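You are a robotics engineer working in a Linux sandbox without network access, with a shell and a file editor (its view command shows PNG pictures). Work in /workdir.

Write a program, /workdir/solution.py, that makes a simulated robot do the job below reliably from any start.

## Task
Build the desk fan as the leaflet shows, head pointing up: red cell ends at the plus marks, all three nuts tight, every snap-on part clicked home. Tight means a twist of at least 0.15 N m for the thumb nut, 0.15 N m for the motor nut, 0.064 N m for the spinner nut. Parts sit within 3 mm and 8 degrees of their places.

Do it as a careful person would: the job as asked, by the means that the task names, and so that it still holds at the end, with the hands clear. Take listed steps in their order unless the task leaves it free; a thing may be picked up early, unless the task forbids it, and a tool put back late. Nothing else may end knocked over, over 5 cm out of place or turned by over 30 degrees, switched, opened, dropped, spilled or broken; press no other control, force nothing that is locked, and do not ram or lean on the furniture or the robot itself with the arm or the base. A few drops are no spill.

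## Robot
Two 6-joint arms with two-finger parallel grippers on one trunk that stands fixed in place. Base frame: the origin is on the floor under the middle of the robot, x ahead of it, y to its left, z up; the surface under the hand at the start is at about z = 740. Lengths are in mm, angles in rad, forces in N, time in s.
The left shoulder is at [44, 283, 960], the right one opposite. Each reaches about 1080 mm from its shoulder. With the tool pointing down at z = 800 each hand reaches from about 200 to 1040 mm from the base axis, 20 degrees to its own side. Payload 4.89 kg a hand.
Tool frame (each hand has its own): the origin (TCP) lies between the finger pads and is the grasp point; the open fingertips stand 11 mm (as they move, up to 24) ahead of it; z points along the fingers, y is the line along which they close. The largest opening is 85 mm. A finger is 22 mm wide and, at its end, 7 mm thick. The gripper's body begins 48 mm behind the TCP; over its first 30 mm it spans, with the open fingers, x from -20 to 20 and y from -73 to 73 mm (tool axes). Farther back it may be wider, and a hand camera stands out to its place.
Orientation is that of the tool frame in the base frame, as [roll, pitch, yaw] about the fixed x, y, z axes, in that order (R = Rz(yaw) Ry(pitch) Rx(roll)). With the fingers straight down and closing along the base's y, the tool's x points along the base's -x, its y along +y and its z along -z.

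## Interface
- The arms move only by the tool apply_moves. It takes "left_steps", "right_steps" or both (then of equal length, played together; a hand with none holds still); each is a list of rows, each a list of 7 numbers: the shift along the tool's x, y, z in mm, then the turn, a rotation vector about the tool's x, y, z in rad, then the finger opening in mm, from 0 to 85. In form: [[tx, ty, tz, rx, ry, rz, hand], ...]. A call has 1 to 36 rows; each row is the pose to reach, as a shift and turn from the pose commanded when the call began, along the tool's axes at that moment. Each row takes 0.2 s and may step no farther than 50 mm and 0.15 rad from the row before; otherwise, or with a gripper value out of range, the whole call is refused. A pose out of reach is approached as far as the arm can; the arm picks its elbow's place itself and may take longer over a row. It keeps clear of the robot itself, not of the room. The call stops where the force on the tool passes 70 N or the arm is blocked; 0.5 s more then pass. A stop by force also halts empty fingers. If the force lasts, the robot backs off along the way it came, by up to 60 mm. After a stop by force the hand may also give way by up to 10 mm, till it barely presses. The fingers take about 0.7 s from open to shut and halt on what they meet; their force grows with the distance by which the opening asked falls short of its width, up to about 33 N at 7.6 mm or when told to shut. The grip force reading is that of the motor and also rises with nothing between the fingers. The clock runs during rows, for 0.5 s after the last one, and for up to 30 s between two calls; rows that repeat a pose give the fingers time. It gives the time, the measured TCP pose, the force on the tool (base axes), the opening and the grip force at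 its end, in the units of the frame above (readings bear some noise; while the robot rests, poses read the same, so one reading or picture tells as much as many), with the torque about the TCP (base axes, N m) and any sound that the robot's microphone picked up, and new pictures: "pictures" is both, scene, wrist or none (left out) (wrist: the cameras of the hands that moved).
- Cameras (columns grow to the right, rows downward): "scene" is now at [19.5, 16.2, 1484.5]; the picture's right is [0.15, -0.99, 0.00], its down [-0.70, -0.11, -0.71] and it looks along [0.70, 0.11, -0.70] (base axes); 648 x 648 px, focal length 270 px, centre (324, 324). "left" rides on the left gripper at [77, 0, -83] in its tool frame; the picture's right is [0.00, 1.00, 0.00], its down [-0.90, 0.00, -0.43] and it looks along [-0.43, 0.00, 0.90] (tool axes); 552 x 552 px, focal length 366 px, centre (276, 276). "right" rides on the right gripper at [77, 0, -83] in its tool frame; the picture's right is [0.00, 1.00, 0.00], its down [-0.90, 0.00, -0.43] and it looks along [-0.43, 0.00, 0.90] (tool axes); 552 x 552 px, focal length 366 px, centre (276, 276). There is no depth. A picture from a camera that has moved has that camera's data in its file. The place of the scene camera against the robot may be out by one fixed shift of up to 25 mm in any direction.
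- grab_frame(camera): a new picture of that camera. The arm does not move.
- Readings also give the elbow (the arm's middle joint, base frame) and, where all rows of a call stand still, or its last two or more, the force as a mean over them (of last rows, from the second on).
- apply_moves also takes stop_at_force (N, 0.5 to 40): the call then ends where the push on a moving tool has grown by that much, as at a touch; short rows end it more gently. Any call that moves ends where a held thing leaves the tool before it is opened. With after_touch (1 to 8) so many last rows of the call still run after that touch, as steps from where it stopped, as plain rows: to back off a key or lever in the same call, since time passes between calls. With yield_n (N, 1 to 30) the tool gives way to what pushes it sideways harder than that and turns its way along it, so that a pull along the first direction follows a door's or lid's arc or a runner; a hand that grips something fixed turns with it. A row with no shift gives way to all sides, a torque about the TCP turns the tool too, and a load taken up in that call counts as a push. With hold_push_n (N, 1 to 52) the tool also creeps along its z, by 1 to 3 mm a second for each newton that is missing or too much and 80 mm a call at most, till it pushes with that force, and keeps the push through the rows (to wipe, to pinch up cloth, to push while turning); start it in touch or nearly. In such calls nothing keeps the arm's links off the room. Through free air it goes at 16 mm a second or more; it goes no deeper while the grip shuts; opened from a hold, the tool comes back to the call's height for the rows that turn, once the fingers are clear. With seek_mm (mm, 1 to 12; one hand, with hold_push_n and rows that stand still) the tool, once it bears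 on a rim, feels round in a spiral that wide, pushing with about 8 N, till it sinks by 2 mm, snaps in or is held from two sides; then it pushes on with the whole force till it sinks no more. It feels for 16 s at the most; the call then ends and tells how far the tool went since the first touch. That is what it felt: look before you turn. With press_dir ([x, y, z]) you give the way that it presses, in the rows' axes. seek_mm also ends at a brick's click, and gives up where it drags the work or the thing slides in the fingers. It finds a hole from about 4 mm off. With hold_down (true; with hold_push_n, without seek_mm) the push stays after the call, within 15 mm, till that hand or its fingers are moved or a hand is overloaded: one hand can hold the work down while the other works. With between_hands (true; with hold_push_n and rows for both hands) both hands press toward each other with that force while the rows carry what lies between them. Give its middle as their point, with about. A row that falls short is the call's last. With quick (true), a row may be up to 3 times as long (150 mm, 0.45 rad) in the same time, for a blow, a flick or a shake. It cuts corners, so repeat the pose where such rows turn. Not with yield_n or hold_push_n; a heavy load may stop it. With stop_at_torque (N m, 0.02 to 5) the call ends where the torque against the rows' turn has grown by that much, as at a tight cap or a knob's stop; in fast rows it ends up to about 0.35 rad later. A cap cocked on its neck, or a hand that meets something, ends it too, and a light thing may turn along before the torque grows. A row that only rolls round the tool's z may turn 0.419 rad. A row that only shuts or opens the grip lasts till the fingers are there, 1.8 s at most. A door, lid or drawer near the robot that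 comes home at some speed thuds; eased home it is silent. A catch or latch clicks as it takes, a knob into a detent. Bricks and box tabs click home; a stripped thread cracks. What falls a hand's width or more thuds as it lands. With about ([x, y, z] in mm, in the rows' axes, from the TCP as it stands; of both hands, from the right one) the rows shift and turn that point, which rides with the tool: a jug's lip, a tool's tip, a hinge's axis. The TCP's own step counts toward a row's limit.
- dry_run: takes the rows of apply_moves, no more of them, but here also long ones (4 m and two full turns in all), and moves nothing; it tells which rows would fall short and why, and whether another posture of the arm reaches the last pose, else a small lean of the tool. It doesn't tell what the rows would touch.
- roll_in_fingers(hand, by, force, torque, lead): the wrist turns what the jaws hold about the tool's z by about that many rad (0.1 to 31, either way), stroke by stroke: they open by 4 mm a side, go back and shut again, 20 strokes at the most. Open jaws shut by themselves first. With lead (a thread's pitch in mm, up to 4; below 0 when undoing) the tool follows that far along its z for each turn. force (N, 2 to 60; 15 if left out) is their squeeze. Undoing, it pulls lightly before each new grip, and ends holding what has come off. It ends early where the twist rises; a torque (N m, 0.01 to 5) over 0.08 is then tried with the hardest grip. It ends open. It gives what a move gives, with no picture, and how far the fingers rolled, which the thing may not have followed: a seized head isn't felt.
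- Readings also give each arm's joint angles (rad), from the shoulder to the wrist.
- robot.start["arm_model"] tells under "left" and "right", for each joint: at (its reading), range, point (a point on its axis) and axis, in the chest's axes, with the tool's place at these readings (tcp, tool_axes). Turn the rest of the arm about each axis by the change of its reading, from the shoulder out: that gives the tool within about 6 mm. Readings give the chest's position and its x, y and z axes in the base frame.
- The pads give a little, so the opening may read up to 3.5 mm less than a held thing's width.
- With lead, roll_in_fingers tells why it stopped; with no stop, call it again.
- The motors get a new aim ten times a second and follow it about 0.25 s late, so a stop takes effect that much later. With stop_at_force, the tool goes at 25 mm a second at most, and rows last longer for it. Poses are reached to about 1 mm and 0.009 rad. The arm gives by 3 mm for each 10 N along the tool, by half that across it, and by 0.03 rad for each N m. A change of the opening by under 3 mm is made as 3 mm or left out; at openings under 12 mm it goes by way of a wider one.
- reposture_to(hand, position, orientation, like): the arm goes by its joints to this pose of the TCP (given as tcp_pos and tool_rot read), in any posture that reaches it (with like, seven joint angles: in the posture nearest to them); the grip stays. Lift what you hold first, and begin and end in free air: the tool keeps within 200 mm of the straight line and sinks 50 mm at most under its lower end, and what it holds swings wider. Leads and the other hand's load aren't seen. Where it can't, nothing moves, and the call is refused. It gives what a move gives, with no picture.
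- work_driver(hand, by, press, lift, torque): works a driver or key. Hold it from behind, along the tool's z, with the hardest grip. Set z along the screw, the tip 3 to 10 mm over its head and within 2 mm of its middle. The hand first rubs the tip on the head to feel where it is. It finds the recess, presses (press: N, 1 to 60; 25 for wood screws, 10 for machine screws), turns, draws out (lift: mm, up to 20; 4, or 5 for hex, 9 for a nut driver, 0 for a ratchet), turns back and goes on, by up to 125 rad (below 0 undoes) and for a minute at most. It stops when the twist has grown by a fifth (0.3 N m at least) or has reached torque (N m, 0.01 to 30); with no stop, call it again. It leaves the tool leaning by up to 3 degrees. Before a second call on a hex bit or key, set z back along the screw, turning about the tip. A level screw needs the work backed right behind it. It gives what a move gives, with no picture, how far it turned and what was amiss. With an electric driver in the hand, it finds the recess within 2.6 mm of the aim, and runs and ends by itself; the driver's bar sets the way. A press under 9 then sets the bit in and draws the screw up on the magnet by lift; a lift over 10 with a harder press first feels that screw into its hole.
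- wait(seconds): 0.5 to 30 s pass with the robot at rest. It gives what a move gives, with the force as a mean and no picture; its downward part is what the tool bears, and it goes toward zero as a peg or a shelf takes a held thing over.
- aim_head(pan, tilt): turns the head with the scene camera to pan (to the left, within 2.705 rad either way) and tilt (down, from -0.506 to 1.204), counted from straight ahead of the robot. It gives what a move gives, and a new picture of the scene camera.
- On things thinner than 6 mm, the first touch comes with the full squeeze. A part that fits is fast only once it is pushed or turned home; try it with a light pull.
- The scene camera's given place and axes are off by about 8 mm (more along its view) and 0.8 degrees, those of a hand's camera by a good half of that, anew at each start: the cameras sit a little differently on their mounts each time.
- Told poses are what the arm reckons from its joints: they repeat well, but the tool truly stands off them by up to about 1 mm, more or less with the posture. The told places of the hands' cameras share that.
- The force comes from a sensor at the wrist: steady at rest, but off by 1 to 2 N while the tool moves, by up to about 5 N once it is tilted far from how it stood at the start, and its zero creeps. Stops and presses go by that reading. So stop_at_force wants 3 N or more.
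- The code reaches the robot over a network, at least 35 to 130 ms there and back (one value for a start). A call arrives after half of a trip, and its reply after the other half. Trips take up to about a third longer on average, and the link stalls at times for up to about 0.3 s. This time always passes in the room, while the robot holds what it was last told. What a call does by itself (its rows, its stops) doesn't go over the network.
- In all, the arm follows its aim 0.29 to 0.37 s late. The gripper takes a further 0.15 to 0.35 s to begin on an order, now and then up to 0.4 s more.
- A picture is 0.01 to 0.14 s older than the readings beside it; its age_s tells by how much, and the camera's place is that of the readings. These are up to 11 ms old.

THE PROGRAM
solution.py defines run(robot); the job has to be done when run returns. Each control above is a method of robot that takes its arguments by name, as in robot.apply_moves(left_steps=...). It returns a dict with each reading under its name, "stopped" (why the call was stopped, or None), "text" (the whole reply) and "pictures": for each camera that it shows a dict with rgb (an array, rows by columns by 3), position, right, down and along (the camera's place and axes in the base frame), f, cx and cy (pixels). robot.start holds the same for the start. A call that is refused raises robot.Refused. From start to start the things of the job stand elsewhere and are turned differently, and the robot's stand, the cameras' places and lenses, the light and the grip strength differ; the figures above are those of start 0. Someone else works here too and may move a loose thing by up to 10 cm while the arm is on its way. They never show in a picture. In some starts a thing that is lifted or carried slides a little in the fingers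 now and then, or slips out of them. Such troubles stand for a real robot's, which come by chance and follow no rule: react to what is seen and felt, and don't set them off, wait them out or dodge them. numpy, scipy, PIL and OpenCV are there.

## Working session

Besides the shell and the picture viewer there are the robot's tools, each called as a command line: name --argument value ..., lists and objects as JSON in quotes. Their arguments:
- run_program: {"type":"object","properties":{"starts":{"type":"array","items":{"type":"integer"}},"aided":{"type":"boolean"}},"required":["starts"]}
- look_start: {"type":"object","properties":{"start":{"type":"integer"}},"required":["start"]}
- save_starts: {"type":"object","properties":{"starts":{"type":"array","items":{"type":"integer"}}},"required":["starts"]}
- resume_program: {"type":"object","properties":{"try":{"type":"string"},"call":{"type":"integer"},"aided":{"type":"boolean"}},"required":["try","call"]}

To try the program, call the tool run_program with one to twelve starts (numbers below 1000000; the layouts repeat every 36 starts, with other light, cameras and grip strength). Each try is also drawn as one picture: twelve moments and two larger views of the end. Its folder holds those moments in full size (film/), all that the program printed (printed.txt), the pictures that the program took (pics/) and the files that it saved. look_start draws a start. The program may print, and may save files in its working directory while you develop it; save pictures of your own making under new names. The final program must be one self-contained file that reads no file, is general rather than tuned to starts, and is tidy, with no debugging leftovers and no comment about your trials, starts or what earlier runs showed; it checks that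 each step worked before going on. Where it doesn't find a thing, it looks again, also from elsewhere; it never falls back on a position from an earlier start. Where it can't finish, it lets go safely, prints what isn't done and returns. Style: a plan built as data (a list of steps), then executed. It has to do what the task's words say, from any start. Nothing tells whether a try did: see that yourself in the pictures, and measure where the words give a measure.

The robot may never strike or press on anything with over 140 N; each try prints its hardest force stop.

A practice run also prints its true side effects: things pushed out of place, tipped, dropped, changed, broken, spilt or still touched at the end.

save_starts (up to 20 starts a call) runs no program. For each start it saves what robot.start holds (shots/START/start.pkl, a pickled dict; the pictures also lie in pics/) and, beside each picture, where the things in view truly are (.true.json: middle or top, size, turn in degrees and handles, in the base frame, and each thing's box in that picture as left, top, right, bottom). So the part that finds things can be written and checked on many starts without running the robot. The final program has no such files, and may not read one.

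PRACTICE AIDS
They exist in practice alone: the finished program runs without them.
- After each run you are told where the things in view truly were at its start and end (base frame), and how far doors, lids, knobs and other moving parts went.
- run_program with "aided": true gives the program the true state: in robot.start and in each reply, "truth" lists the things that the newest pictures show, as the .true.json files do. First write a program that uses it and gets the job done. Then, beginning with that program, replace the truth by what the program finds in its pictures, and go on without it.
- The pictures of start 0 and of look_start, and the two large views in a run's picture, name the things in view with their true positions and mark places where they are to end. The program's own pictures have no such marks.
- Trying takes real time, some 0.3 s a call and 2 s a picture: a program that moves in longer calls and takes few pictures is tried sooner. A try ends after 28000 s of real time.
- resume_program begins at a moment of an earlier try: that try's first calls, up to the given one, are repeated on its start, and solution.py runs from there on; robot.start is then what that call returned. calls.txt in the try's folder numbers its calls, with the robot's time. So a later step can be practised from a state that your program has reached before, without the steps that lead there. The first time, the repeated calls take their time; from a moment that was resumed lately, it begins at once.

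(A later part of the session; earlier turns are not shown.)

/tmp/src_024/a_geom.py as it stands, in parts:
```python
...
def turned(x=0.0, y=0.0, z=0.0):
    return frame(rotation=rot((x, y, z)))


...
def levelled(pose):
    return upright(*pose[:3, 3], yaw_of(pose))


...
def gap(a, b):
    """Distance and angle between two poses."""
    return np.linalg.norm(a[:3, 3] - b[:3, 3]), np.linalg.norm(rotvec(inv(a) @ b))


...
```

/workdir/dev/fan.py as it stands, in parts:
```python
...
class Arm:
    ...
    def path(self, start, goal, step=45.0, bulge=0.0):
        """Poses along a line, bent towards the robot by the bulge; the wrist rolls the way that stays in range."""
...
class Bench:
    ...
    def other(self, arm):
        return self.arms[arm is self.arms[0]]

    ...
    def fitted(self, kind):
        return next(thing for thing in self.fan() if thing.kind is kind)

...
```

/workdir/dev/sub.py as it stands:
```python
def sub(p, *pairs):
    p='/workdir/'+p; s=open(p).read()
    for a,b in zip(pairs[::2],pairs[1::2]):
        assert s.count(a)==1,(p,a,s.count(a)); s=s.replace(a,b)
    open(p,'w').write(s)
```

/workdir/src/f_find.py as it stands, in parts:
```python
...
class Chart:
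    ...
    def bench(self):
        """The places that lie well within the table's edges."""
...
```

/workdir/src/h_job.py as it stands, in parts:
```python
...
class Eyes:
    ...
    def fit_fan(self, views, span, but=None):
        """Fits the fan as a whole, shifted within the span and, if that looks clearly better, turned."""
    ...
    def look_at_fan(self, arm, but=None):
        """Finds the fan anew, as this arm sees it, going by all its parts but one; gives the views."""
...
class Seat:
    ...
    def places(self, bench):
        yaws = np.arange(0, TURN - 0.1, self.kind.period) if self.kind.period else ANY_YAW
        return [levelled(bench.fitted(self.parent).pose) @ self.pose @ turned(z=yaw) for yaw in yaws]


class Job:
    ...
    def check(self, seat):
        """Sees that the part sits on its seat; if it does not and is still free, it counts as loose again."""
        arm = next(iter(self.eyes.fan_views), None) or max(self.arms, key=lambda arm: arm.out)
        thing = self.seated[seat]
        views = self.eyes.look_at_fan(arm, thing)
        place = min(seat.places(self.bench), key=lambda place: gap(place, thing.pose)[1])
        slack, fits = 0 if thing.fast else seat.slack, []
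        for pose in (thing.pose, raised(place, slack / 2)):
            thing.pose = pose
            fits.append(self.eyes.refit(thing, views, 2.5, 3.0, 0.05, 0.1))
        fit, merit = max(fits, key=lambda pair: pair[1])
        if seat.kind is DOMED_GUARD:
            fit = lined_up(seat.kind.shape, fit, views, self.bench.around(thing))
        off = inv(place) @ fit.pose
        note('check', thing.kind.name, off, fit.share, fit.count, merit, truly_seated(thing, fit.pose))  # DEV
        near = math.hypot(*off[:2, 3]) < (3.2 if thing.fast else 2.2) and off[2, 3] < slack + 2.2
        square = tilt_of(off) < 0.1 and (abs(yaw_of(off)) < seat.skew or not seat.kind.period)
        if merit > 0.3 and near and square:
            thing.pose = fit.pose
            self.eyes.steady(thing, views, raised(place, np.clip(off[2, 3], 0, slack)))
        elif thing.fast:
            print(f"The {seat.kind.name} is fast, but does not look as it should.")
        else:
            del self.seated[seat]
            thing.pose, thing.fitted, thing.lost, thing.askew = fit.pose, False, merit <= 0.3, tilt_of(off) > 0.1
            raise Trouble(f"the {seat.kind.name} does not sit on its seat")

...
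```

```bash
cd /workdir; sed -n 250,370p src/h_job.py; cat src/i_plan.py
```

```text
    def look_at_load(self, arm, least=0.0):
        """Finds how the load sits in the fingers by now, if it has shifted by the least or more; gives the view."""
        view, kind = arm.view(), arm.load.kind
        keep_views('load_' + kind.name, [view], arm)  # DEV
        fit, slid = held_fits(kind, arm.trace, arm.grip, view.from_tool(), -arm.pose[2, :3], arm.play)
        note('load', kind.name, delta(arm.grip, fit), '| wide', delta(arm.grip, slid), truly(arm, arm.grip))  # DEV
        best = slid if slid.share > fit.share + 0.08 else fit
        if kind in (MOTOR_GUARD, DOMED_GUARD):
            best = lined_up(kind.shape, best, [view.from_tool()])
        if best.share > 0.5 and gap(best.pose, arm.grip)[0] >= least:
            arm.grip = best.pose
            if best is not fit:
                print(f"The {kind.name} has shifted in the fingers.")
        view.riders[1] = kind.shape, arm.grip
        return view


def held_fits(kind, shape, grip, view, down, play):
    """Fits a load as it was held, and as it may have slid down, turned or tipped between the fingers."""
    leeway, pads = [0.3, 0.4, 1.0, 0.003, 0.005, 0.01 * bool(kind.period)], frame((0, 0, tip_of(view.opening) - 4))
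    turns = [a * down for a in ladder(0.2 * bool(kind.period), 0.8 / kind.radius)]
    turns += [(0, a, 0) for a in ladder(0.09, 0.015) if kind.radius > 30]
    twisted, slides = np.array([pads @ turned(*turn) @ inv(pads) @ grip for turn in turns]), []
    for far, starts in product(np.arange(0, max(play - 6, 1), 6), (grip[None], twisted)):
        poses = np.vstack([frame((far + by) * down + (0, aside, 0)) @ starts
                           for by, aside in product(np.arange(0, 6.1, 0.6), (0, -0.8, 0.8))])
        slides.append(search(shape, poses, [view], leeway, tries=4, expected=frame(far * down) @ grip))
    return (refine(shape, grip, [view], leeway, reaches=(3, 2, 1.5, 1.5)),
            max(slides, key=lambda fit: fit.share - np.dot(gap(fit.pose, grip), (0.008, 0.6))))


# --------------------------------------------------------------------------- handling

WIND = 2.65     # how far the wrist rolls to either side when it turns a nut


@dataclass(eq=False)
class Seat:
    """Where a part belongs on another."""
    kind: Kind
    parent: Kind
    pose: np.ndarray        # in the parent's frame
    entry: float            # the height over it at which the part begins to engage
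    slack: float = 0.0      # the height over it at which the part may rest till it is pushed or turned home
    twist: float = 0.0      # that makes a nut tight
    give: float = 0.0       # how far it springs down under a light touch
    skew: float = 0.1       # how far it may be turned out of line

    @property
    def leans(self):
        return (0,) if self.twist else LEANS

    def places(self, bench):
        yaws = np.arange(0, TURN - 0.1, self.kind.period) if self.kind.period else ANY_YAW
        return [levelled(bench.fitted(self.parent).pose) @ self.pose @ turned(z=yaw) for yaw in yaws]


class Job:
    """The skills that the steps of the plan call for."""

    def __init__(self, robot):
        self.link = Link(robot)
        self.arms = [Arm(self.link, name) for name in HANDS]
        self.bench = Bench(self.arms)
        self.eyes = Eyes(self.bench)
        self.seated = {}        # the thing on each seat
        self.silence = {}       # for each kind, the clicks heard before the first such part came to the fan

    def find_parts(self):
        for arm in self.arms:
            arm.correction = camera_from_pads(arm.view())[0]
        self.eyes.survey([kind for kind in KINDS if kind is not LEAFLET])
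        if not self.bench.fan():
            raise Trouble("the base is not to be seen")

    def true_up(self, hand):
        self.eyes.true_up(self.arms[HANDS.index(hand)])

    def grasp(self, choice):
        arm, thing, name = choice.arm, choice.thing, choice.thing.kind.name
        goal = thing.pose @ choice.hold
        cost, arm.asked = self.bench.taking(arm, goal, choice.width, thing)
        if cost == math.inf:
            raise Trouble(f"there is no room to take the {name} that way")
        near = shifted(goal, (12 + 40 * abs(goal[2, 1])) * unit(UP - goal[2, 1] * goal[:3, 1]))
        self.eyes.go(arm, self.bench.clear_over(arm, near, self.bench.top(self.bench.loose() + [thing]) + 10))
        if arm.descend(near) or arm.follow(arm.path(arm.pose, goal, 2.0), stop_at_force=4.0):
            self.bench.misses.append(goal)
            raise Trouble(f"the fingers met something on their way to the {name}")
        arm.move(goal)
        off = (inv(arm.pose) @ goal)[:3, 3] * [1, 0, 1]
        width = arm.fingers(0)
        note('gripped', width, 'off', off, 'open', cost, forces(arm))  # DEV
        if not -3.5 < width - choice.width < 1.5:
            self.bench.misses.append(goal)
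            raise Trouble(f"the fingers did not close on the {name}")
        arm.load, arm.width, arm.grip = thing, width, shifted(inv(choice.hold), off)

    def take(self, choice):
        note('take', choice.arm.name, choice.thing, f'cost {choice.cost:.1f} taking {choice.taking:.1f} lean {math.degrees(tilt_of(choice.hold @ DOWN)):.0f} w {choice.width}')  # DEV
        self.eyes.look_at(choice.arm, choice.thing)
        self.grasp(choice)
        self.eyes.look_at_grip(choice.arm)
        choice.arm.rise(40)

    def carry(self, arm, place, above):
        """Brings the load over the place, with room to slide in the fingers, and carefully down to this height."""
        others = self.bench.loose() + (self.bench.fan() if place[2, 3] > TABLE_Z + 3 else [])
        over, floor = raised(place, above), self.bench.top(others) + max(10, arm.play)
        self.eyes.go(arm, self.bench.clear_over(arm, over @ inv(arm.grip), floor))
        self.eyes.look_at_load(arm, 4)
        if arm.descend(over @ inv(arm.grip)):
            raise Trouble(f"the {arm.load.kind.name} met something on its way down")

    def let_go(self, arm):
        thing, arm.load = arm.load, None
        thing.pose = arm.pose @ arm.grip
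        note('leave', thing, self.bench.leaving(arm, arm.pose, arm.width, thing), self.bench.leaving(arm, raised(arm.pose, 2), arm.width, thing), forces(arm))  # DEV
        arm.fingers(self.bench.leaving(arm, arm.pose, arm.width, thing)[1])
        arm.rise(35)


# --------------------------------------------------------------------------- the plan

@dataclass(eq=False)
class Step:
    name: str
    skill: object
    arguments: tuple = ()


def fitting(name, skill, *seat, **more):
    return Step(name, skill, (Seat(*seat, **more),))


CAP_SEATS = tuple(Seat(CAP, YOKE, upright(side * 86, 0, 74), 9, 1.5) for side in SIDES)
PIN_SEATS = tuple(Seat(PIN, DOMED_GUARD, upright(0, side * 83.15, -3.6), 11.5, 2.5, give=3.2) for side in SIDES)

FOOT = [
    fitting("ballast", Job.lay, BALLAST, BASE, upright(0, 42, 6), 8),
    fitting("first cell", Job.lay, CELL, BASE, upright(37, 0, 6, math.pi / 2), 7, 2.5),
    fitting("second cell", Job.lay, CELL, BASE, upright(-37, 0, 6, math.pi / 2), 7, 2.5),
    fitting("speed board", Job.snap, BOARD, BASE, upright(0, -43, 12.2), 5, 1),
    fitting("deck", Job.snap, DECK, BASE, upright(0, 0, 25.6), 17.5, 2.8),
    fitting("speed knob", Job.snap, KNOB, BOARD, upright(0, 0, 21.8), 9, 1.3),
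]
HEAD = [
    fitting("yoke", Job.lay, YOKE, DECK, upright(0, 0, 16.2), 23),
    fitting("thumb nut", Job.screw, THUMB_NUT, DECK, upright(0, 0, 23.6), 16, 8.5, twist=0.15),
    fitting("motor guard", Job.lay, MOTOR_GUARD, YOKE, upright(0, 0, 33.5), 11),
    Step("first pivot cap", Job.lay, CAP_SEATS[:1]),
    Step("second pivot cap", Job.lay, CAP_SEATS[1:]),
    Step("pivot caps pushed home", Job.press_home, CAP_SEATS),
    fitting("motor", Job.lay, MOTOR, MOTOR_GUARD, upright(0, 0, 3.5), 21),
    fitting("motor nut", Job.screw, MOTOR_NUT, MOTOR_GUARD, upright(0, 0, 18.5), 8, 4.5, twist=0.15),
    fitting("rotor", Job.lay, ROTOR, MOTOR_GUARD, upright(0, 0, 37.7), 34),
    fitting("spinner nut", Job.screw, SPINNER_NUT, MOTOR_GUARD, upright(0, 0, 60.1), 11.2, 6.7, twist=0.064),
    fitting("domed guard", Job.lay, DOMED_GUARD, MOTOR_GUARD, upright(0, 0, 54.5), 4, skew=0.028),
    Step("first push pin", Job.lay, PIN_SEATS[:1]),
    Step("second push pin", Job.lay, PIN_SEATS[1:]),
    Step("push pins pushed home", Job.press_home, PIN_SEATS),
    fitting("hub plug", Job.snap, PLUG, DOMED_GUARD, upright(0, 0, 29), 8.3, 4),
]
PLAN = [
    Step("parts found", Job.find_parts),
    *(Step(f"{hand} camera trued up", Job.true_up, (hand,)) for hand in HANDS[::-1]),
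    *FOOT,
    Step("far parts fetched", Job.make_way, tuple(dict.fromkeys(seat for step in HEAD for seat in step.arguments))),
    *HEAD,
    Step("pivot caps still home", Job.mend, CAP_SEATS),
]
TRIES = 7


def run(robot):
    cv2.setNumThreads(1)
    robot = Logged(robot)  # DEV
    job, left, failures = Job(robot), list(PLAN), Counter()
    left = restore(job) or left  # DEV
    while left and failures[left[0]] < TRIES:
        step = left[0]
        checkpoint(job, step)  # DEV
        try:
            step.skill(job, *step.arguments)
            left.pop(0)
        except Exception as trouble:
            print(f"{step.name}: {trouble}.")
            failures[step] += 1
            with reporting():
                job.recover()
    for arm in job.arms:
        with reporting():
            job.eyes.park(arm)
    print("Not done: " + ", ".join(step.name for step in left) + "." if left else "The fan is built.")
```

```bash
cd /workdir; cat src/g_room.py; cat dev/rp.py dev/t_reg.py; ls /tmp/*.py /tmp/t* 2>/dev/null | head -30; diff -r /tmp/src_024 src -x __pycache__
```

```text
# --------------------------------------------------------------------------- room to move, and ways to take hold

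FINGERTIPS = Grip(0, 0)
SLANT = 1.1     # how far the tool may lean to right a thing
ATTITUDES = ((0, 0), (0.25, 3), (-0.25, 3), (math.pi / 2, 14), (-math.pi / 2, 14), (math.pi, 28))   # tilts, their costs


def crowding(clearance):
    return 8 / (clearance + 1.2) - 0.6 if clearance > -0.6 else math.inf


def arms_apart(a, b):
    """The room between two sets of balls."""
    return (np.linalg.norm(a[0][:, None] - b[0], axis=2) - a[1][:, None] - b[1]).min()


def pinched(points, offset, tip):
    """The middle and width of what pads at this offset and depth close on, if it would stay between them."""
    outside = np.maximum(np.abs(points[:, 0] - offset) - 9, points[:, 2] - tip + 2)
    held, near = points[outside < 0], points[outside < 4.6]
    if len(held):
        low, high = held[:, 1].min(), held[:, 1].max()
        a, b = held[held[:, 1] < low + 0.5, ::2], held[held[:, 1] > high - 0.5, ::2]
        opposed = np.maximum(a.min(0) - b.max(0), b.min(0) - a.max(0)).max() < 1 + 0.1 * (high - low)
        if opposed and np.ptp(near[:, 1]) - 0.7 < high - low < 68:
            return (low + high) / 2, high - low
    return None


@dataclass
class Choice:
    """Which arm holds a thing how, and where it sets it down."""
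    cost: float
    taking: float           # the part of the cost that comes of where the thing lies
    arm: Arm
    thing: Thing
    width: float
    hold: np.ndarray        # the tool's pose in the thing's frame
    place: np.ndarray


class Bench:
    """The things on the table, and the room that they leave."""

    def __init__(self, arms, things=()):
        self.arms, self.things = arms, list(things)
        self.places, self.inland = np.zeros((0, 2)), np.zeros(0)    # places on the table, and how far from its edge
        self.misses = []                                            # the tool's poses at which a grasp has failed

    def map_table(self, chart):
        inland = ndimage.distance_transform_edt(np.pad(chart.bench, 1))[1:-1:4, 1:-1:4] * chart.STEP
        self.places, self.inland = chart.low + 4 * chart.STEP * np.argwhere(inland)[:, ::-1], inland[inland > 0]

    def other(self, arm):
        return self.arms[arm is self.arms[0]]

    def standing(self):
        return [thing for thing in self.things if not thing.lost and all(thing is not arm.load for arm in self.arms)]

    def fan(self):
        return [thing for thing in self.things if thing.fitted]

    def loose(self, kind=None):
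        return [thing for thing in self.standing() if not thing.fitted and kind in (None, thing.kind)]

    def fitted(self, kind):
        return next(thing for thing in self.fan() if thing.kind is kind)

    def whole_fan(self, but=None):
        """The fan as one shape, its pose, and the solids that may hide some of it."""
        base, parts = self.fitted(BASE), [thing for thing in self.fan() if thing is not but]
        others = [t for t in self.standing() if t not in parts and gap(t.pose, base.pose)[0] < t.kind.radius + 160]
        return Group((t.kind.shape, inv(base.pose) @ t.pose) for t in parts), base.pose, [t.solid for t in others]

    def shift_fan(self, pose):
        change = levelled(pose) @ inv(self.fitted(BASE).pose)
        for thing in self.fan():
            thing.pose = levelled(change @ thing.pose)

    def on_fan(self, thing):
        return math.dist(thing.position[:2], self.fitted(BASE).position[:2]) < 100 and thing.position[2] > TABLE_Z + 3

    def missing(self):
        return [kind for kind in KINDS for _ in range(kind.count - sum(t.kind is kind for t in self.things))]

    def around(self, thing):
        """The solids that may hide some of the thing."""
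        return [other.solid for other in self.standing() if other is not thing
                and math.dist(other.position[:2], thing.position[:2]) < other.kind.radius + thing.kind.radius + 90]

    def top(self, things):
        return max([thing.top for thing in things if thing.kind is not LEAFLET] + [TABLE_Z])

    def clearance(self, shape, pose, but=None, enough=12.0):
        """How far the shape at this pose is from the things, up to what is enough."""
        (low, high), back, best = shape.extent, inv(pose), enough
        middle, size = apply(pose, (low + high) / 2), np.linalg.norm(high - low) / 2 + enough
        for thing in self.standing():
            if thing is not but and math.dist(thing.position[:2], middle[:2]) < size + thing.reach:
                points = apply(back @ thing.pose, thing.kind.shape.draped if thing.fitted else thing.kind.shape.cloud)
                points = points[((points > low - best) & (points < high + best)).all(1)]
                best = min(best, shape.distance(points).min(initial=best))
        return best

    def arm_clearance(self, arm, pose, other_pose):
        """How far the arm is from the other arm, and its limbs from the table and the things."""
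        balls = arm.balls(pose)
        centres, radii = (part[:-len(HAND_BALLS)] for part in balls)
        low = (centres[:, 2] - radii).min()
        tall = [thing for thing in self.standing() if thing.top > low - 15 or thing.kind is LEAFLET]
        return min([arms_apart(balls, self.other(arm).balls(other_pose)), low - TABLE_Z]
                   + [(thing.distance(centres) - radii).min() for thing in tall])

    def clear(self, arm, pose, margin):
        """Whether the arm, with its fingers as they are or will be and with its load, has room at this pose."""
        return (all(self.clearance(shape, pose @ local, None, margin) >= margin for shape, local in arm.solids())
                and self.arm_clearance(arm, pose, self.other(arm).pose) >= margin - 15)

    def clear_over(self, arm, pose, floor=TABLE_Z):
        """The lowest pose over this one at which the hand has room and is above the floor with its load."""
        lowest = min(shape.lowest(pose @ local) for shape, local in arm.solids())
        for by in max(0, floor - lowest) + np.arange(0, 200, 8):
            if self.clear(arm, arm.within_reach(raised(pose, by)), 12):
                return raised(pose, by)
        raise Trouble(f"the {arm.name} hand has no room")

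    def route(self, arm, goal):
        """The lowest way up, across and down on which the hand and its load keep clear of everything."""
        start, floor = arm.pose, self.top(self.loose()) + 10
        low = max(self.clear_over(arm, pose, floor)[2, 3] for pose in (start, goal))
        for margin, height, bulge in product((11, 4), np.arange(low, max(low + 1, 1070), 16), (0, 120)):
            a, b = (arm.within_reach(raised(pose, height - pose[2, 3])) for pose in (start, goal))
            if all(self.clear(arm, pose, margin) for pose in arm.path(a, b, 15, bulge)):
                up, down = arm.column(start, start[2, 3], height, 30), arm.column(goal, height, goal[2, 3], 30)
                return up + up[-1:] + arm.path(a, b, 45, bulge) + [b for _ in down[:1]] + down
        raise Trouble(f"the {arm.name} arm has no clear way")

    def ease(self, arm, pose, width, spreads, but):
        """The cost of taking hold or letting go at this pose, and the best opening for it."""
        strain = arm.strain(pose)
        if strain == math.inf or self.arm_clearance(arm, pose, self.other(arm).home) < 10:
            return math.inf, width + spreads[-1]
        strain += crowding(self.clearance(hand_shapes(round(width))[0], pose, but)) / 2
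        best = math.inf, width + spreads[-1]
        for spread in spreads:
            if strain + 14 / spread < best[0]:
                cost = sum(crowding(self.clearance(shape, pose, but)) for shape in hand_shapes(round(width + spread)))
                best = min(best, (strain + cost + 14 / spread, width + spread))
        return best

    def taking(self, arm, pose, width, thing):
        cost, opening = self.ease(arm, pose, width, (15, 10, 6), thing)
        return cost + 8 * sum(np.dot(gap(pose, miss), (0.1, 4)) < 1.5 for miss in self.misses), opening

    def leaving(self, arm, pose, width, thing):
        return self.ease(arm, pose, width, (11, 7, 4), thing)

    def easiest(self, ways):
        """The best choice among these ways, each with its own cost, an arm, a thing, a width, a hold and places."""
        best, limit, known = None, math.inf, {}
        bounds = [own + arm.strain(thing.pose @ hold) for own, arm, thing, _, hold, _ in ways]
        for k in np.argsort(bounds, kind="stable"):
            own, arm, thing, width, hold, places = ways[k]
            if bounds[k] + 2.3 >= limit:
                break
            taking = own + self.taking(arm, thing.pose @ hold, width, thing)[0]
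            if taking + 1.3 < limit and self.holds_clear(thing.kind, width, hold):
                for place in places:
                    key = arm, thing, width, (np.round(place @ hold, 2) + 0.0).tobytes()
                    if key not in known:
                        known[key] = self.leaving(arm, place @ hold, width, thing)[0]
                    if taking + known[key] < limit:
                        limit = taking + known[key]
                        best = Choice(limit, taking, arm, thing, width, hold, place)
        return best

    def choose(self, things, places, leans=LEANS, fitting=True):
        """The easiest way to bring one of the things to one of the places, if there is one."""
        return self.easiest([(5 * abs(lean) + 0.1 * (abs(offset) - min(map(abs, grip.offsets))),
                              arm, thing, grip.width, grip.pose(yaw, offset, lean), places)
                             for arm, thing in product(self.arms, things)
                             for grip in thing.kind.grips if grip.fitting or not fitting
                             for yaw, offset, lean in product(grip.yaws, grip.offsets, leans)])

    def righting(self, thing):
        """The easiest way to set a thing that lies askew upright on a spare place or, failing that, on its side."""
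        kind, ways, spare = thing.kind, [], {arm: self.spare_places(thing, [arm]) for arm in self.arms}
        level = math.atan2(thing.pose[2, 1], thing.pose[2, 0])

        def slant(pose, width):
            clear = all(shape.lowest(pose) > TABLE_Z + room for shape, room in zip(hand_shapes(round(width)), (0.7, 4)))
            return tilt_of(pose @ DOWN) if clear else math.inf

        for grip in kind.grips + kind.rescues:
            for yaw, lean in product(np.add(grip.yaws, level * (grip.yaws is ANY_YAW)), np.arange(40) * TURN / 40):
                tool = thing.pose @ grip.pinch(yaw, 0, lean)
                if tilt_of(tool @ DOWN) > SLANT or abs(tool[2, 1]) > 0.55:
                    continue
                rests = [(kind.shape.resting(turned(z=yaw) @ turned(y=tilt) @ turned(z=-yaw)), cost)
                         for tilt, cost in ATTITUDES if abs(tilt) < 1 or kind.radius < 40]
                for offset, side, (depth, own) in product(grip.offsets, (0, 6, -6), ((8, 0), (4, 0.5), (2, 3))):
                    hold = grip.pinch(yaw, offset, lean, side, depth)
                    first = slant(thing.pose @ hold, grip.width)
                    own += 3 * first ** 2 + 8 * abs(tool[2, 1]) + 0.1 * abs(side) + 0.1 * abs(offset)
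                    for rest, cost in rests if first < SLANT else ():
                        then = slant(raised(rest @ hold, TABLE_Z), grip.width)
                        if then < SLANT:
                            ways += [(own + cost + 3 * then ** 2, arm, thing, grip.width, hold, spare[arm] @ rest)
                                     for arm in self.arms if spare[arm]]
                            break
        return self.easiest(ways)

    def plucking(self, thing):
        """The easiest way to lift a small thing by any two opposite sides and lay it on a spare place as it is."""
        shape, ways = thing.kind.shape, []
        places = {arm: [place @ shape.resting(thing.pose) for place in self.spare_places(thing, [arm])]
                  for arm in self.arms}
        lines = np.vstack([UP, -UP, [rot(yaw * UP)[0] for yaw in ANY_YAW]]) @ (thing.pose @ shape.laid)[:3, :3].T
        for line, lean in product(lines[np.abs(lines[:, 2]) < 0.75], LEANS):
            ahead = rot(lean * line) @ unit(line[2] * line - UP)
            axes = inv(thing.pose) @ frame(thing.centre, np.c_[cross(line, ahead), line, ahead])
            points = apply(inv(axes), shape.cloud)
            for offset, depth in product(ladder(thing.kind.radius + 6, 7), (24, 18, 13, 9, 6)):
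                tip = points[np.abs(points[:, 0] - offset) < 9, 2].min(initial=99) + depth
                middle, width = pinched(points, offset, tip) or (0, 0)
                hold = axes @ frame((offset, middle, tip - tip_of(width)))
                if width > 1 and hand_shapes(round(width))[0].lowest(thing.pose @ hold) > TABLE_Z + 0.7:
                    own = 4 * abs(lean) + 6 * abs(line[2]) + 0.15 * abs(offset) + 30 / depth
                    ways += [(own, arm, thing, width, hold, places[arm]) for arm in self.arms]
        return self.easiest(ways)

    def rescue(self, thing):
        """A way to right the thing or to pluck it from where it lies; after each miss there, the other comes first."""
        ways = [self.righting, self.plucking] if thing.kind.radius < 40 else [self.righting]
        if sum(math.dist(miss[:3, 3], thing.centre) < thing.kind.radius + 30 for miss in self.misses) % 2:
            ways.reverse()
        return next(filter(None, (way(thing) for way in ways)), None)

    @staticmethod
    def holds_clear(kind, width, hold):
        """Whether only the pads' faces meet the thing in this hold."""
        points = apply(inv(hold), kind.shape.cloud)
        return all(shape.distance(points).min() > room for spread in (0, 15)
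                   for shape, room in zip(hand_shapes(round(width + spread)), (-0.7, 0.8)))

    def spare_places(self, thing, arms):
        """Poses on free stretches of the table, well within the arms' reach, at which the thing could be set down."""
        points = [t.cloud[::3, :2] for t in self.standing() if t is not thing]
        beside_fan = np.linalg.norm(self.places - self.fitted(BASE).position[:2], axis=1) - 115
        room = np.min([cKDTree(np.vstack(points)).query(self.places)[0], self.inland + 10, beside_fan], axis=0)
        room, way = room - thing.kind.radius, np.linalg.norm(self.places - thing.position[:2], axis=1)
        merit = np.minimum(room, 55) - 0.02 * way
        for arm in arms:
            reach = np.linalg.norm(self.places - arm.shoulder[:2], axis=1)
            merit -= 0.5 * np.maximum(np.maximum(reach - 810, 450 - reach), 0)
        merit[room < 8] = -math.inf
        poses = []
        while len(poses) < 16 and merit.max(initial=-math.inf) > -math.inf:
            spot = self.places[merit.argmax()]
            merit[np.linalg.norm(self.places - spot, axis=1) < 100] = -math.inf
            poses += [upright(*spot, TABLE_Z, yaw_of(thing.pose) + yaw) for yaw in ANY_YAW[::3]]
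        return poses

    def detour(self, thing, places, leans):
        """The easiest way to a spare place, and from there on to one of the places."""
        ways = []
        for arms in (self.arms[:1], self.arms[1:], self.arms):
            first = self.choose([thing], self.spare_places(thing, arms), fitting=False)
            if first:
                moved = Thing(thing.kind, first.place)
                later = Bench(self.arms, [moved] + [t for t in self.things if t is not thing])
                then = later.choose([moved], places, leans)
                if then:
                    ways.append((first, then))
        return min(ways, key=lambda way: way[0].cost + way[1].cost, default=(None, None))

    def presses(self, things):
        """Each arm with the pose in which its shut fingertips push one of the two things down."""
        options = {(arm, thing): [] for arm, thing in product(self.arms, things)}
        for (arm, thing), yaw, lean in product(options, ANY_YAW, (0.17, 0.35, 0.52)):
            pose = raised(levelled(thing.pose), thing.kind.height) @ FINGERTIPS.pose(yaw, 6.5, lean)
            cost = 5 * lean + arm.strain(pose)
            if cost < math.inf and self.arm_clearance(arm, pose, self.other(arm).home) > 10:
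                cost += sum(crowding(self.clearance(shape, pose, thing)) for shape in hand_shapes(0))
                options[arm, thing].append((cost, arm.balls(pose), (arm, pose)))
        pairs = [(a[0] + b[0] + 20 * crowding(min(arms_apart(a[1], b[1]), 60)), a[2], b[2])
                 for order in (things, things[::-1]) for a, b in product(*(options[k] for k in zip(self.arms, order)))]
        cost, *pair = min(pairs, key=lambda p: p[0], default=(math.inf,))
        if cost == math.inf:
            raise Trouble("the hands have no room to push side by side")
        return pair
import sys,os,json,glob; sys.path.insert(0,'/workdir/dev')
from dv import *
from xb import MOUNT
from sheet import pics, num
class Run:
    def __init__(s,run,start):
        s.files={num(p):p for p in pics(run,start) if num(p)}; s.corr={}
        for n in (1,2): s.corr[s.hand(n)]=np.eye(4); s.corr[s.hand(n)]=camera_from_pads(s[n])[0]
    def hand(s,n): return 'left' if 'left' in os.path.basename(s.files[n]) else 'right'
    def __getitem__(s,n):
        b=s.files[n][:-4]; j=json.load(open(b+'.json')); j['rgb']=cv2.imread(b+'.png')[...,::-1].copy(); c=s.corr[s.hand(n)]
        v=View(j,np.eye(4),85,c); return View(j,v.told@inv(MOUNT),85,c)
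    def between(s,a,b): return [n for n in sorted(s.files) if a<=n<=b]
def fan_bench(x,y,yaw,upto=99):
    T={BASE:upright(x,y,740,math.radians(yaw))}; things=[Thing(BASE,T[BASE],True)]
    for st in (FOOT+HEAD)[:upto]:
        if st.skill is not Job.press_home:
            seat=st.arguments[0]; T[seat.kind]=T[seat.parent]@seat.pose; things.append(Thing(seat.kind,T[seat.kind],True))
    b=Bench([Arm(FakeLink(),h) for h in HANDS],things); st=bench_of('022',125); b.places,b.inland=st.places,st.inland
    return b,Eyes(b)
from rp import *
import collections
def keptf(f):
    L=pickle.load(open(f,'rb')); V=[]
    for t,d in L[:-1]:
        d['rgb']=cv2.imdecode(d['jpg'],-1); V.append(mk(d))
    return V,[Thing(KK[k],*r) for k,*r in L[-1][1]],L[-1][3]
n=collections.Counter()
for kind in (MOTOR_GUARD,DOMED_GUARD):
    for f in sorted(glob.glob(f'../runs/0{sys.argv[1]}_start*/views/*_load_{kind.name.replace(" ","_")}.pkl')):
        V,T,(pose,grip)=keptf(f); v=V[0].from_tool()
        fit=refine(kind.shape,grip,[v],[.3,.4,1,.003,.005,.01],(),(3,2,1.5,1.5)); h=lined_up(kind.shape,fit,[v]); n[kind.name]+=1
        if h is not fit: print('load',f[8:],'%.2f -> %.2f'%(fit.share,h.share),'turn %.1f'%math.degrees(yaw_of(inv(fit.pose)@h.pose)))
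for d in sorted(glob.glob(f'../runs/0{sys.argv[1]}_start*/views')):
    fs=sorted(glob.glob(d+'/*.pkl')); ks=[k for k,f in enumerate(fs) if 'load_domed' in f]
    if not ks: continue
    V,T,_=keptf(next(f for f in fs[ks[-1]:] if f.endswith('_fan.pkl')))
    b=Bench([Arm(FakeLink(),h) for h in HANDS],T); e=Eyes(b); g=next(t for t in T if t.kind is DOMED_GUARD)
    fan=e.fit_fan(V,4,g); b.shift_fan(fan.pose); place=b.fitted(MOTOR_GUARD).pose
    fit,m=e.refit(g,V,2.5,3,.05,.1); h=lined_up(g.kind.shape,fit,V,b.around(g)); y=lambda f:(math.degrees(yaw_of(inv(place)@f.pose))+90)%180-90
    n['check']+=1; n['worst']=max(n['worst'],abs(y(h))); n['lowest fan']=min(n['lowest fan'] or 1,fan.share)
    if h is not fit or abs(y(h))>1: print('check',d[8:],'%.1f -> %.1f'%(y(fit),y(h)))
print(n)
/tmp/drops.py
/tmp/e.py
/tmp/ed1.py
/tmp/ed2.py
/tmp/ed3.py
/tmp/ed4.py
/tmp/ed5.py
/tmp/extra.py
/tmp/final_023.py
/tmp/final_024.py
/tmp/g1.py
/tmp/p.py
/tmp/r1.py
/tmp/sol_017.py
/tmp/sol_018.py
/tmp/sol_019_nohook.py
/tmp/tidy1.py
/tmp/tidy1.py
/tmp/tidy2.py
/tmp/tidy2.py
/tmp/v1.py
/tmp/v2.py
diff -r -x __pycache__ /tmp/src_024/f_find.py src/f_find.py
123a124,132
> def lined_up(shape, fit, views, blockers=()):
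>     """The fit, or one turned a little about its z if the edges that tell turns apart clearly speak for that."""
>     poses = np.array([fit.pose @ turned(z=yaw) for yaw in ladder(0.35, 0.007)])
>     best = poses[edge_scores(shape.telling, poses, views, blockers, fit.pose).argmax()]
>     other = refine(shape, best, views, [0.5, 0.5, 0.5, 0.003, 0.003, 0.01], blockers, (2, 1.5, 1.5))
>     before, after = (share_at(shape.telling, f.pose, views, blockers) for f in (fit, other))
>     return other if after > max(before + 0.25, 0.55) else fit
> 
> 
diff -r -x __pycache__ /tmp/src_024/h_job.py src/h_job.py
7a8
> CLOSE_ROLLS = ((-1.2, 1.2), ROLLS, (-1.9, -0.7, 0.5), (-0.5, 0.7, 1.9))    # each for when the one before has failed
14a16
>         self.doubts = Counter()                     # for each kind, how often a close look has failed
43c45,46
<             return self.look_down(arm, thing.centre, height, 0.55 * np.array(rolls) - np.clip(roll, -1.9, 1.9), 45)
---
>             rolls = np.clip(0.55 * np.array(rolls) - np.clip(roll, -1.9, 1.9), -2.7, 2.7)
>             return self.look_down(arm, thing.centre, height, rolls, 45)
99c102,103
<         place, views = thing.centre[:2], self.close_views(arm, thing, (-1.2, 1.2))
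---
>         place = thing.centre[:2]
>         views = self.close_views(arm, thing, CLOSE_ROLLS[self.doubts[thing.kind] % len(CLOSE_ROLLS)])
111a116
>                 self.doubts[thing.kind] += 1
136a142,143
>                 if fit.share <= 0.35 and but and but.fast:
>                     fit = self.fit_fan(views, span)
250,253c257,262
<         fit = slid if slid.share > fit.share + 0.08 else fit
<         if fit.share > 0.5 and gap(fit.pose, arm.grip)[0] >= least:
<             arm.grip = fit.pose
<             if fit is slid:
---
>         best = slid if slid.share > fit.share + 0.08 else fit
>         if kind in (MOTOR_GUARD, DOMED_GUARD):
>             best = lined_up(kind.shape, best, [view.from_tool()])
>         if best.share > 0.5 and gap(best.pose, arm.grip)[0] >= least:
>             arm.grip = best.pose
>             if best is not fit:
287a297
>     skew: float = 0.1       # how far it may be turned out of line
459a470,471
>         if seat.kind is DOMED_GUARD:
>             fit = lined_up(seat.kind.shape, fit, views, self.bench.around(thing))
463c475
<         square = tilt_of(off) < 0.1 and (abs(yaw_of(off)) < 0.1 or not seat.kind.period)
---
>         square = tilt_of(off) < 0.1 and (abs(yaw_of(off)) < seat.skew or not seat.kind.period)
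diff -r -x __pycache__ /tmp/src_024/i_plan.py src/i_plan.py
38c38
<     fitting("domed guard", Job.lay, DOMED_GUARD, MOTOR_GUARD, upright(0, 0, 54.5), 4),
---
>     fitting("domed guard", Job.lay, DOMED_GUARD, MOTOR_GUARD, upright(0, 0, 54.5), 4, skew=0.028),
```

```bash
cd /workdir; python3 - <<'E'
import sys
sys.path.insert(0,'/workdir/dev')
from sub import sub
sub('src/h_job.py',
"""                if fit.share <= 0.35 and but and but.fast:
                    fit = self.fit_fan(views, span)
""","",
"""        thing = self.seated[seat]
        views = self.eyes.look_at_fan(arm, thing)
        place = min(seat.places(self.bench), key=lambda place: gap(place, thing.pose)[1])
""",
"""        thing = self.seated[seat]
        if thing.fast:
            thing.pose = seat.nearest(self.bench, thing.pose)
        views = self.eyes.look_at_fan(arm, thing)
        place = seat.nearest(self.bench, thing.pose)
""",
"""        return [levelled(bench.fitted(self.parent).pose) @ self.pose @ turned(z=yaw) for yaw in yaws]
""",
"""        return [levelled(bench.fitted(self.parent).pose) @ self.pose @ turned(z=yaw) for yaw in yaws]

    def nearest(self, bench, pose):
        return min(self.places(bench), key=lambda place: gap(place, pose)[1])
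""")
sub('src/f_find.py',
"""    return other if after > max(before + 0.25, 0.55) else fit
""",
"""    return other if after > max(before + 0.25, 0.55) and gap(other.pose, fit.pose)[1] > 0.02 else fit
""")
E
cat src/e_kinds.py | sed -n 60,181p; grep -n "def gap" -A6 src/a_geom.py; cat runs/024_start205/printed.txt; cat runs/024_start34/printed.txt; cat runs/024_start209/printed.txt
```

```text
    def leeway(self, shift, height, tilt):
        return [shift, shift, height, tilt, tilt, 0.2 if self.period else 0]

    @cached_property
    def probes(self):
        """Groups of points with the colour that each should show: on the thing, around it and its marks."""
        if not self.colour:
            return [[mark for mark in self.marks if (mark[1] == "table") == around] for around in (False, True)]
        step = max(1.5, self.radius / 22)
        axis, levels = ladder(self.radius + 8, step), np.arange(0.5, self.height + 1, 2.0)
        grid = np.stack(np.meshgrid(axis, axis, levels, indexing="ij"), -1)
        solid = np.array([self.shape.distance(row.reshape(-1, 3)) < 0.6 for row in grid]).reshape(grid.shape[:3])
        tops, foot = (solid * (levels + 1)).max(2), solid.any(2)
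        inside = ndimage.distance_transform_edt(foot) * step > 2
        away, nearest = ndimage.distance_transform_edt(~ndimage.binary_fill_holes(foot), return_indices=True)
        outside, tops, groups = np.abs(away * step - 5.5) < 0.7 * step, tops[tuple(nearest)], []
        for where, colour, count in ((inside, self.colour, 36), (outside, "table", 24)):
            cells = np.random.default_rng(0).permutation(np.argwhere(where))[:count]
            groups.append([((axis[i], axis[j], tops[i, j]), colour) for i, j in cells])
        return groups + ([list(self.marks)] if self.marks else [])


def ring(r, z, colour, n=8):
    return tuple(((r * math.cos(a), r * math.sin(a), z), colour) for a in np.arange(n) * TURN / n)


LEAFLET_MARKS = (tuple(((5, y, 8), "bright") for y in range(-204, 205, 24))
                 + tuple(((-7, y, 0), "table") for y in range(-200, 201, 40))
                 + tuple(((x, y, 0), "table") for x in range(4, 60, 8) for y in (-224, 224)))

LEAFLET = Kind("leaflet", leaflet_shape(), None, TURN, marks=LEAFLET_MARKS)
TRAY = Kind("cell holder", tray_shape(), "laden", TURN)
BASE = Kind("base", base_shape(), "lilac", TURN, marks=(((37, 24, 6), "red"), ((-37, 24, 6), "red")))
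BALLAST = Kind("ballast", ballast_shape(), "bright", 0, (Grip(32, 9),))
CELL = Kind("cell", cell_shape(), "green", TURN,
            (Grip(18.2, 7.2, FLATS, (-21, 21)), Grip(18.2, 4, FLATS, fitting=False),
             Grip(64.6, 6, CROSS, fitting=False)),
            marks=(((28, 0, 17), "red"),), count=2, rests=(0.0, 4.0, 8.0),
            tells=tuple(((28, 9 * math.sin(a), 9 + 9 * math.cos(a)), "red") for a in ANY_YAW[::2]))
BOARD = Kind("speed board", board_shape(), None, TURN, (Grip(6, 12.5),),
             marks=(((-15, 1, 6), "bright"), ((-15, 5, 6), "bright"), *ring(5.5, 11, "blue", 6), *ring(28, 0, "table")),
             tells=(*ring(7.5, 9, "blue"), *ring(10, 0, "green"), *ring(11, 1.4, "green")),
             rescues=(Grip(24.1, -3.3, FLATS), Grip(40.2, -3.3, CROSS)))
DECK = Kind("deck", deck_shape(), "lilac", TURN, (Grip(43.8, 7.7),), marks=(((0, -43, 6), "dim"),))
KNOB = Kind("speed knob", knob_shape(), "bright", TURN, (Grip(24, 3),),
            tells=(((0, -6, 13.7), "dim"), ((0, 1.5, 13.7), "bright"), *ring(1, 0, "dim", 2)))
YOKE = Kind("yoke", yoke_shape(), "violet", math.pi, (Grip(29.6, 0.8, FLATS, (26, -26)),),
            rescues=tuple(Grip(16, 36, CROSS, aside=side * 86) for side in SIDES))
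THUMB_NUT = Kind("thumb nut", thumb_nut_shape(), "dark", 0, (Grip(29.6, 7),),
                 tells=ring(7, 16.1, "dark") + ring(7, 0, "gold"))
MOTOR_GUARD = Kind("motor guard", motor_guard_shape(), "mesh", math.pi, (Grip(39.6, 12),))
CAP = Kind("pivot cap", cap_shape(), "bright", math.pi,
           (Grip(41.2, 7.5, FLATS), Grip(15.5, 8, CROSS, fitting=False)), count=2)
MOTOR = Kind("motor", motor_shape(), "bright", math.pi, (Grip(6, 36),), tells=ring(5, 32, "gold"),
             rescues=(Grip(24, 14, FLATS), Grip(32, 14, CROSS)))
MOTOR_NUT = Kind("motor nut", motor_nut_shape(), "dark", 0, (Grip(49, 5),))
ROTOR = Kind("rotor", rotor_shape(), "violet", TURN / 5, (Grip(28, 15),))
SPINNER_NUT = Kind("spinner nut", spinner_nut_shape(), "bright", 0, (Grip(25.4, 4),),
                   tells=ring(1, 16.5, "bright") + ring(1, 0, "dim"))
DOMED_GUARD = Kind("domed guard", domed_guard_shape(), "mesh", math.pi, (Grip(36.8, 30),))
PIN = Kind("push pin", pin_shape(), "dark", 0, (Grip(13, 12.5, offsets=(0, 4.5, -4.5)),),
           count=2, rests=(0.0, 8.5))
PLUG = Kind("hub plug", plug_shape(), None, 0, (Grip(38.2, 9),),
            marks=(*ring(6, 17, "gold"), *ring(14.5, 17, "violet"), *ring(25, 17, "table")),
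            tells=ring(6, 17, "gold") + ring(6, 0, "violet"))

KINDS = (LEAFLET, TRAY, BASE, DECK, YOKE, MOTOR_GUARD, DOMED_GUARD, ROTOR, CELL, MOTOR_NUT, PLUG, BOARD, MOTOR,
         BALLAST, THUMB_NUT, CAP, SPINNER_NUT, KNOB, PIN)


@dataclass(eq=False)
class Thing:
    kind: Kind
    pose: np.ndarray
    fitted: bool = False            # it is part of the fan by now
    fast: bool = False              # it is pushed or turned home
    lost: bool = False              # it fell, and lies somewhere near its pose
    askew: bool = False             # it came to rest other than upright on the table
    merit: float = 0.0              # how well it matched the pictures when it was last seen

    @property
    def solid(self):
        return self.kind.shape, self.pose

    @property
    def position(self):
        return self.pose[:3, 3]

    @property
    def centre(self):
        return apply(self.pose, self.kind.shape.middle)

    @property
    def cloud(self):
        return apply(self.pose, self.kind.shape.cloud)

    @property
    def top(self):
        return self.cloud[:, 2].max() if self.askew else self.pose[2, 3] + self.kind.height

    @property
    def reach(self):
        """How far it may stretch sideways from its position."""
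        return 1.3 * self.kind.radius + self.askew * self.kind.height

    @property
    def stands(self):
        """Whether it is upright on the table, as far as the eye can tell."""
        return abs(self.pose[2, 3] - TABLE_Z) + self.kind.radius * tilt_of(self.pose) < 3.5

    def distance(self, points):
        return self.kind.shape.distance(apply(inv(self.pose), points))

    def excludes(self, kind, places):
        """At which of these places a thing of that kind has no room beside this one."""
        if self.kind is TRAY and kind is CELL:
            return np.zeros(len(places), bool)
        if self.askew or self.kind in (LEAFLET, TRAY, YOKE, CELL, CAP, BOARD):
            return np.minimum(self.distance(places + 4 * UP), self.distance(places + 11 * UP)) < 1
        core = min(self.kind.radius, 0.6 * self.kind.radius + 10)
        return np.linalg.norm((places - self.position)[:, :2], axis=1) < core + 0.3 * kind.radius
95:def gap(a, b):
96-    """Distance and angle between two poses."""
97-    return np.linalg.norm(a[:3, 3] - b[:3, 3]), np.linalg.norm(rotvec(inv(a) @ b))
98-
99-
100-# --------------------------------------------------------------------------- shapes
101-
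deck: the deck slipped out of the fingers.
The deck has shifted in the fingers.
deck: the fan is not to be seen.
deck: the fan is not to be seen.
deck: the fan is not to be seen.
deck: the fan is not to be seen.
second pivot cap: the pivot cap slipped out of the fingers.
The fan is built.
The yoke has shifted in the fingers.
hub plug: the hub plug is no longer as it was.
Trouble: the hub plug is no longer as it was.
hub plug: the hub plug is no longer as it was.
Trouble: the hub plug is no longer as it was.
hub plug: the hub plug is no longer as it was.
Trouble: the hub plug is no longer as it was.
hub plug: the hub plug is no longer as it was.
Trouble: the hub plug is no longer as it was.
hub plug: the hub plug is no longer as it was.
Trouble: the hub plug is no longer as it was.
hub plug: the hub plug is no longer as it was.
Trouble: the hub plug is no longer as it was.
hub plug: the hub plug is no longer as it was.
Not done: hub plug, pivot caps still home.
speed board: the speed board slipped out of the fingers.
The speed board has shifted in the fingers.
deck: the deck slipped out of the fingers.
rotor: the rotor slipped out of the fingers.
rotor: the rotor slipped out of the fingers.
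first push pin: the push pin does not sit on its seat.
The push pin does not go in yet.
The push pin does not go in yet.
second push pin: the push pin does not go in.
The push pin does not go in yet.
The push pin does not go in yet.
second push pin: the push pin does not go in.
The push pin does not go in yet.
The push pin does not go in yet.
second push pin: the push pin does not go in.
The push pin does not go in yet.
The push pin does not go in yet.
second push pin: the push pin does not go in.
The push pin does not go in yet.
The push pin does not go in yet.
second push pin: the push pin does not go in.
The push pin has shifted in the fingers.
push pins pushed home: a push pin does not click home.
push pins pushed home: a push pin does not click home.
push pins pushed home: a push pin does not click home.
push pins pushed home: a push pin does not click home.
push pins pushed home: a push pin does not click home.
push pins pushed home: a push pin does not click home.
push pins pushed home: a push pin does not click home.
Not done: push pins pushed home, hub plug, pivot caps still home.
```

```bash
cd /workdir; cat dev/verify.py dev/sheet.py dev/build.sh; cat dev/fake.py | head -80; ls -t dev | head -20; df -h /workdir | tail -1
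```

```text
"""Top-down crops of the base from a run's own pictures: the last one that shows red cell ends."""
import sys, json, glob, numpy as np, cv2
BASES = {20:(725,196),21:(680,24),22:(745,81),23:(694,-22),24:(824,36),25:(673,70),26:(832,-33),27:(747,77),28:(701,-8),29:(722,172),30:(723,122),31:(768,-20),
}
def cam(js):
    j = json.load(open(js)); j = j.get('camera', j) if isinstance(j.get('camera', None), dict) else j
    return j
def ortho(png, centre, z, half=85, n=400):
    j = cam(png[:-4] + '.json')
    P, R, D, A = (np.array(j[k], float) for k in ('position', 'right', 'down', 'along'))
    u = np.linspace(half, -half, n)
    X, Y = np.meshgrid(centre[0] + u, centre[1] + u, indexing='ij')
    d = np.stack([X, Y, np.full_like(X, z)], -1) - P
    w = d @ A
    px, py = j['cx'] + j['f'] * (d @ R) / w, j['cy'] + j['f'] * (d @ D) / w
    ok = (w > 20) & (px > 0) & (py > 0) & (px < 551) & (py < 551)
    if ok.mean() < 0.6 or np.linalg.norm(P - (*centre, z)) > 330: return None, 0
    im = cv2.remap(cv2.imread(png), px.astype('f4'), py.astype('f4'), cv2.INTER_CUBIC)
    return im, ok.mean()
if __name__ == '__main__':
    run, tiles = sys.argv[1], []
    for s in map(int, sys.argv[2:]):
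        c, found = BASES[s], []
        for png in sorted(glob.glob(f'runs/{run}_start{s}/pics/*_left.png') + glob.glob(f'runs/{run}_start{s}/pics/*_right.png'))[:150]:
            im, ok = ortho(png, c, 757)
            if im is None: continue
            hsv = cv2.cvtColor(im, cv2.COLOR_BGR2HSV)[60:340, 60:340]
            red = (((hsv[..., 0] < 8) | (hsv[..., 0] > 172)) & (hsv[..., 1] > 110) & (hsv[..., 2] > 50))
            top, bottom = red[:, :140].sum(), red[:, 140:].sum()
            if min(top, bottom) > 25 and ok > 0.97: found.append((png, im, min(top, bottom)))
        for png, im, _ in (found[1], [f for f in found if f[2] > 250][-2]):
            im = cv2.resize(im, (280, 280), interpolation=cv2.INTER_AREA); cv2.putText(im, f'{s} {png.split("/")[-1][:-4]}', (4, 16), 0, 0.55, (0, 255, 255), 2); tiles.append(im)
    while len(tiles) % 6: tiles.append(tiles[0] * 0)
    cv2.imwrite(f'view/verify_{run}.png', np.vstack([np.hstack(tiles[k:k + 6]) for k in range(0, len(tiles), 6)]))
import sys,os,glob,json,cv2,numpy as np
def num(p): return int(os.path.basename(p).split('_')[0])
def pics(run,s): return sorted(glob.glob(f'/workdir/runs/{run}_start{s}/pics/*_left.png') + glob.glob(f'/workdir/runs/{run}_start{s}/pics/*_right.png'), key=num)
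def sheet(run,s,a,b,name,most=40,size=210,cols=8):
    ps=[p for p in pics(run,s) if a<=num(p)<=b]; print(s,len(ps))
    ps=[ps[int(k)] for k in np.linspace(0,len(ps)-1,min(most,len(ps)))]; t=[]
    for p in ps:
        im=cv2.resize(cv2.imread(p),(size,size),interpolation=cv2.INTER_AREA); cv2.putText(im, os.path.basename(p)[:-4], (4, 14), 0, 0.5, (0, 255, 255), 1); t.append(im)
    while len(t)%cols: t.append(t[0]*0)
    cv2.imwrite(f'/workdir/view/{name}.png', np.vstack([np.hstack(t[k:k+cols]) for k in range(0,len(t),cols)]))
#!/bin/bash
# build.sh: dev build (with hooks); build.sh final: the clean file
cd /workdir; cat src/[a-z]_*.py dev/hooks.py > dev/fan.py
if [ "$1" = final ]; then cat src/[a-z]_*.py | grep -v '# DEV$' > solution.py; else cp dev/fan.py solution.py; fi
# kinematic dry run with ideal perception
import sys,time,os; sys.path.insert(0,'/workdir/dev')
import dv, fan
from fan import *
os.makedirs('/tmp/fk',exist_ok=True); os.chdir('/tmp/fk')
K={k.name:k for k in KINDS}
class R:
    class Refused(Exception): pass
    def __init__(s):
        s.T={'left':upright(509,234,998)@DOWN,'right':upright(568,-180,990)@DOWN}; s.w={'left':85,'right':85}; s.t=0; s.tz=0; s.strokes=0; s.start=s.rep(); s.pics=0
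    def rep(s,stopped=None,text=''):
        d=dict(stopped=stopped,text=text,t=s.t)
        for h in HANDS: d.update({h+'_tcp_pos':s.T[h][:3,3],h+'_tool_rot':Rotation.from_matrix(s.T[h][:3,:3]).as_euler('xyz'),h+'_gripper_width':s.w[h],h+'_force':[0,0,0],h+'_ft_torque':[0,0,s.tz]})
        return d
    def wait(s,seconds): s.t+=seconds; return s.rep()
    def grab_frame(s,camera):
        s.pics+=1; T=s.T[camera]@frame((77,0,-83),np.array([[0,1,0],[-.9,0,-.43],[-.43,0,.9]]).T)
        return dict(s.rep(),pictures={camera:dict(rgb=np.zeros((552,552,3),np.uint8),f=366,cx=276,cy=276,position=T[:3,3],right=T[:3,0],down=T[:3,1],along=T[:3,2])})
    def apply_moves(s,left_steps=None,right_steps=None,**o):
        st=None; text=''
        for h,rows in (('left',left_steps),('right',right_steps)):
            if rows is None: continue
            assert 1<=len(rows)<=36,len(rows); last=np.eye(4)
            for r in rows:
                T=frame(r[:3],rot(r[3:6])); d,a=gap(last,T); only=d<1e-6 and abs(r[3])+abs(r[4])<1e-9
                assert d<=50 and a<=(.419 if only else .15),(d,a); last=T
                p=JOB.arms[h=='right'].posture(s.T[h]@T)
                if p.stretch>STRETCH+6 or abs(p.roll)>3.03: print('   !!! posture',p.stretch,p.roll)
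            s.T[h]=s.T[h]@last; s.t+=.2*len(rows)+.5
            if rows[-1][6]>0: s.w[h]=rows[-1][6]; s.tz=0
            elif s.w[h]>0 and not JOB.arms[h=='right'].load: s.w[h]=WIDTH[0] if s.w[h]<80 else 0
            if o.get('stop_at_torque'):
                s.strokes+=1
                if s.strokes%5==0: st='torque'
            elif len(rows)==4 and abs(rows[0][5])>.02 and o: s.tz+=.2
            if o.get('hold_push_n')==20: text='heard: snap'
        return s.rep(st,text)
WIDTH=[0]
def ideal(shape,pose,*a,**k): return Fit(pose,.9,100,np.zeros(6))
fan.refine=ideal; fan.search=lambda shape,poses,views,leeway,blockers=(),tries=3,expected=None: ideal(shape,poses[len(poses)//2] if expected is None else expected)
fan.edge_scores=lambda s,p,*a:np.ones(len(p)); fan.merit_of=lambda *a:.9; fan.best_turn=lambda kind,fit,*a: fit; fan.camera_from_pads=lambda v:(np.eye(4),.9); fan.camera_from_turns=lambda v,s,p:(np.eye(4),ideal(s,p[0])); fan.keep_views=lambda *a:None; fan.traced=lambda s,p,v,b:s
fan.find_things=lambda chart,wanted,known:[Thing(K[k],T) for k,T in pickle.load(open(f'/workdir/dev/found{N}.pkl','rb'))] if not known else []
_m=Bench.map_table; Bench.map_table=lambda s,c:_m(s,Chart(dv.survey(N),*TABLE_CORNERS))
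_t=Job.grasp
def take(s,c): WIDTH[0]=c.width; _t(s,c)
Job.grasp=take
_i=Job.__init__
def init(s,r):
    global JOB; JOB=s; _i(s,r)
Job.__init__=init
_n=fan.note; fan.note=lambda *x: _n(*x) if x[0] in ('set down','presser') or (x[0]=='take' and (V or float(x[3].split()[3])>5)) else None
V=len(sys.argv)==2
if not V: fan.checkpoint=lambda *a:None
for N in map(int,sys.argv[1:]):
    t0=time.process_time(); DEVS['n']=0; r=R(); print('#### start',N); run(r); print(f't {r.t:.0f} calls {DEVS["n"]} pics {r.pics} cpu {time.process_time()-t0:.0f}')
log.txt
t205.py
t_reg.py
fan.py
t_line.py
t209b.py
t34.py
t209.py
rp.py
sheet.py
t25.py
verify.py
fake.py
undo.py
unused.py
hf.py
hooks.py
rt.py
h3.py
found6.pkl
/dev/vda        252G   23G   59G  28% /
```

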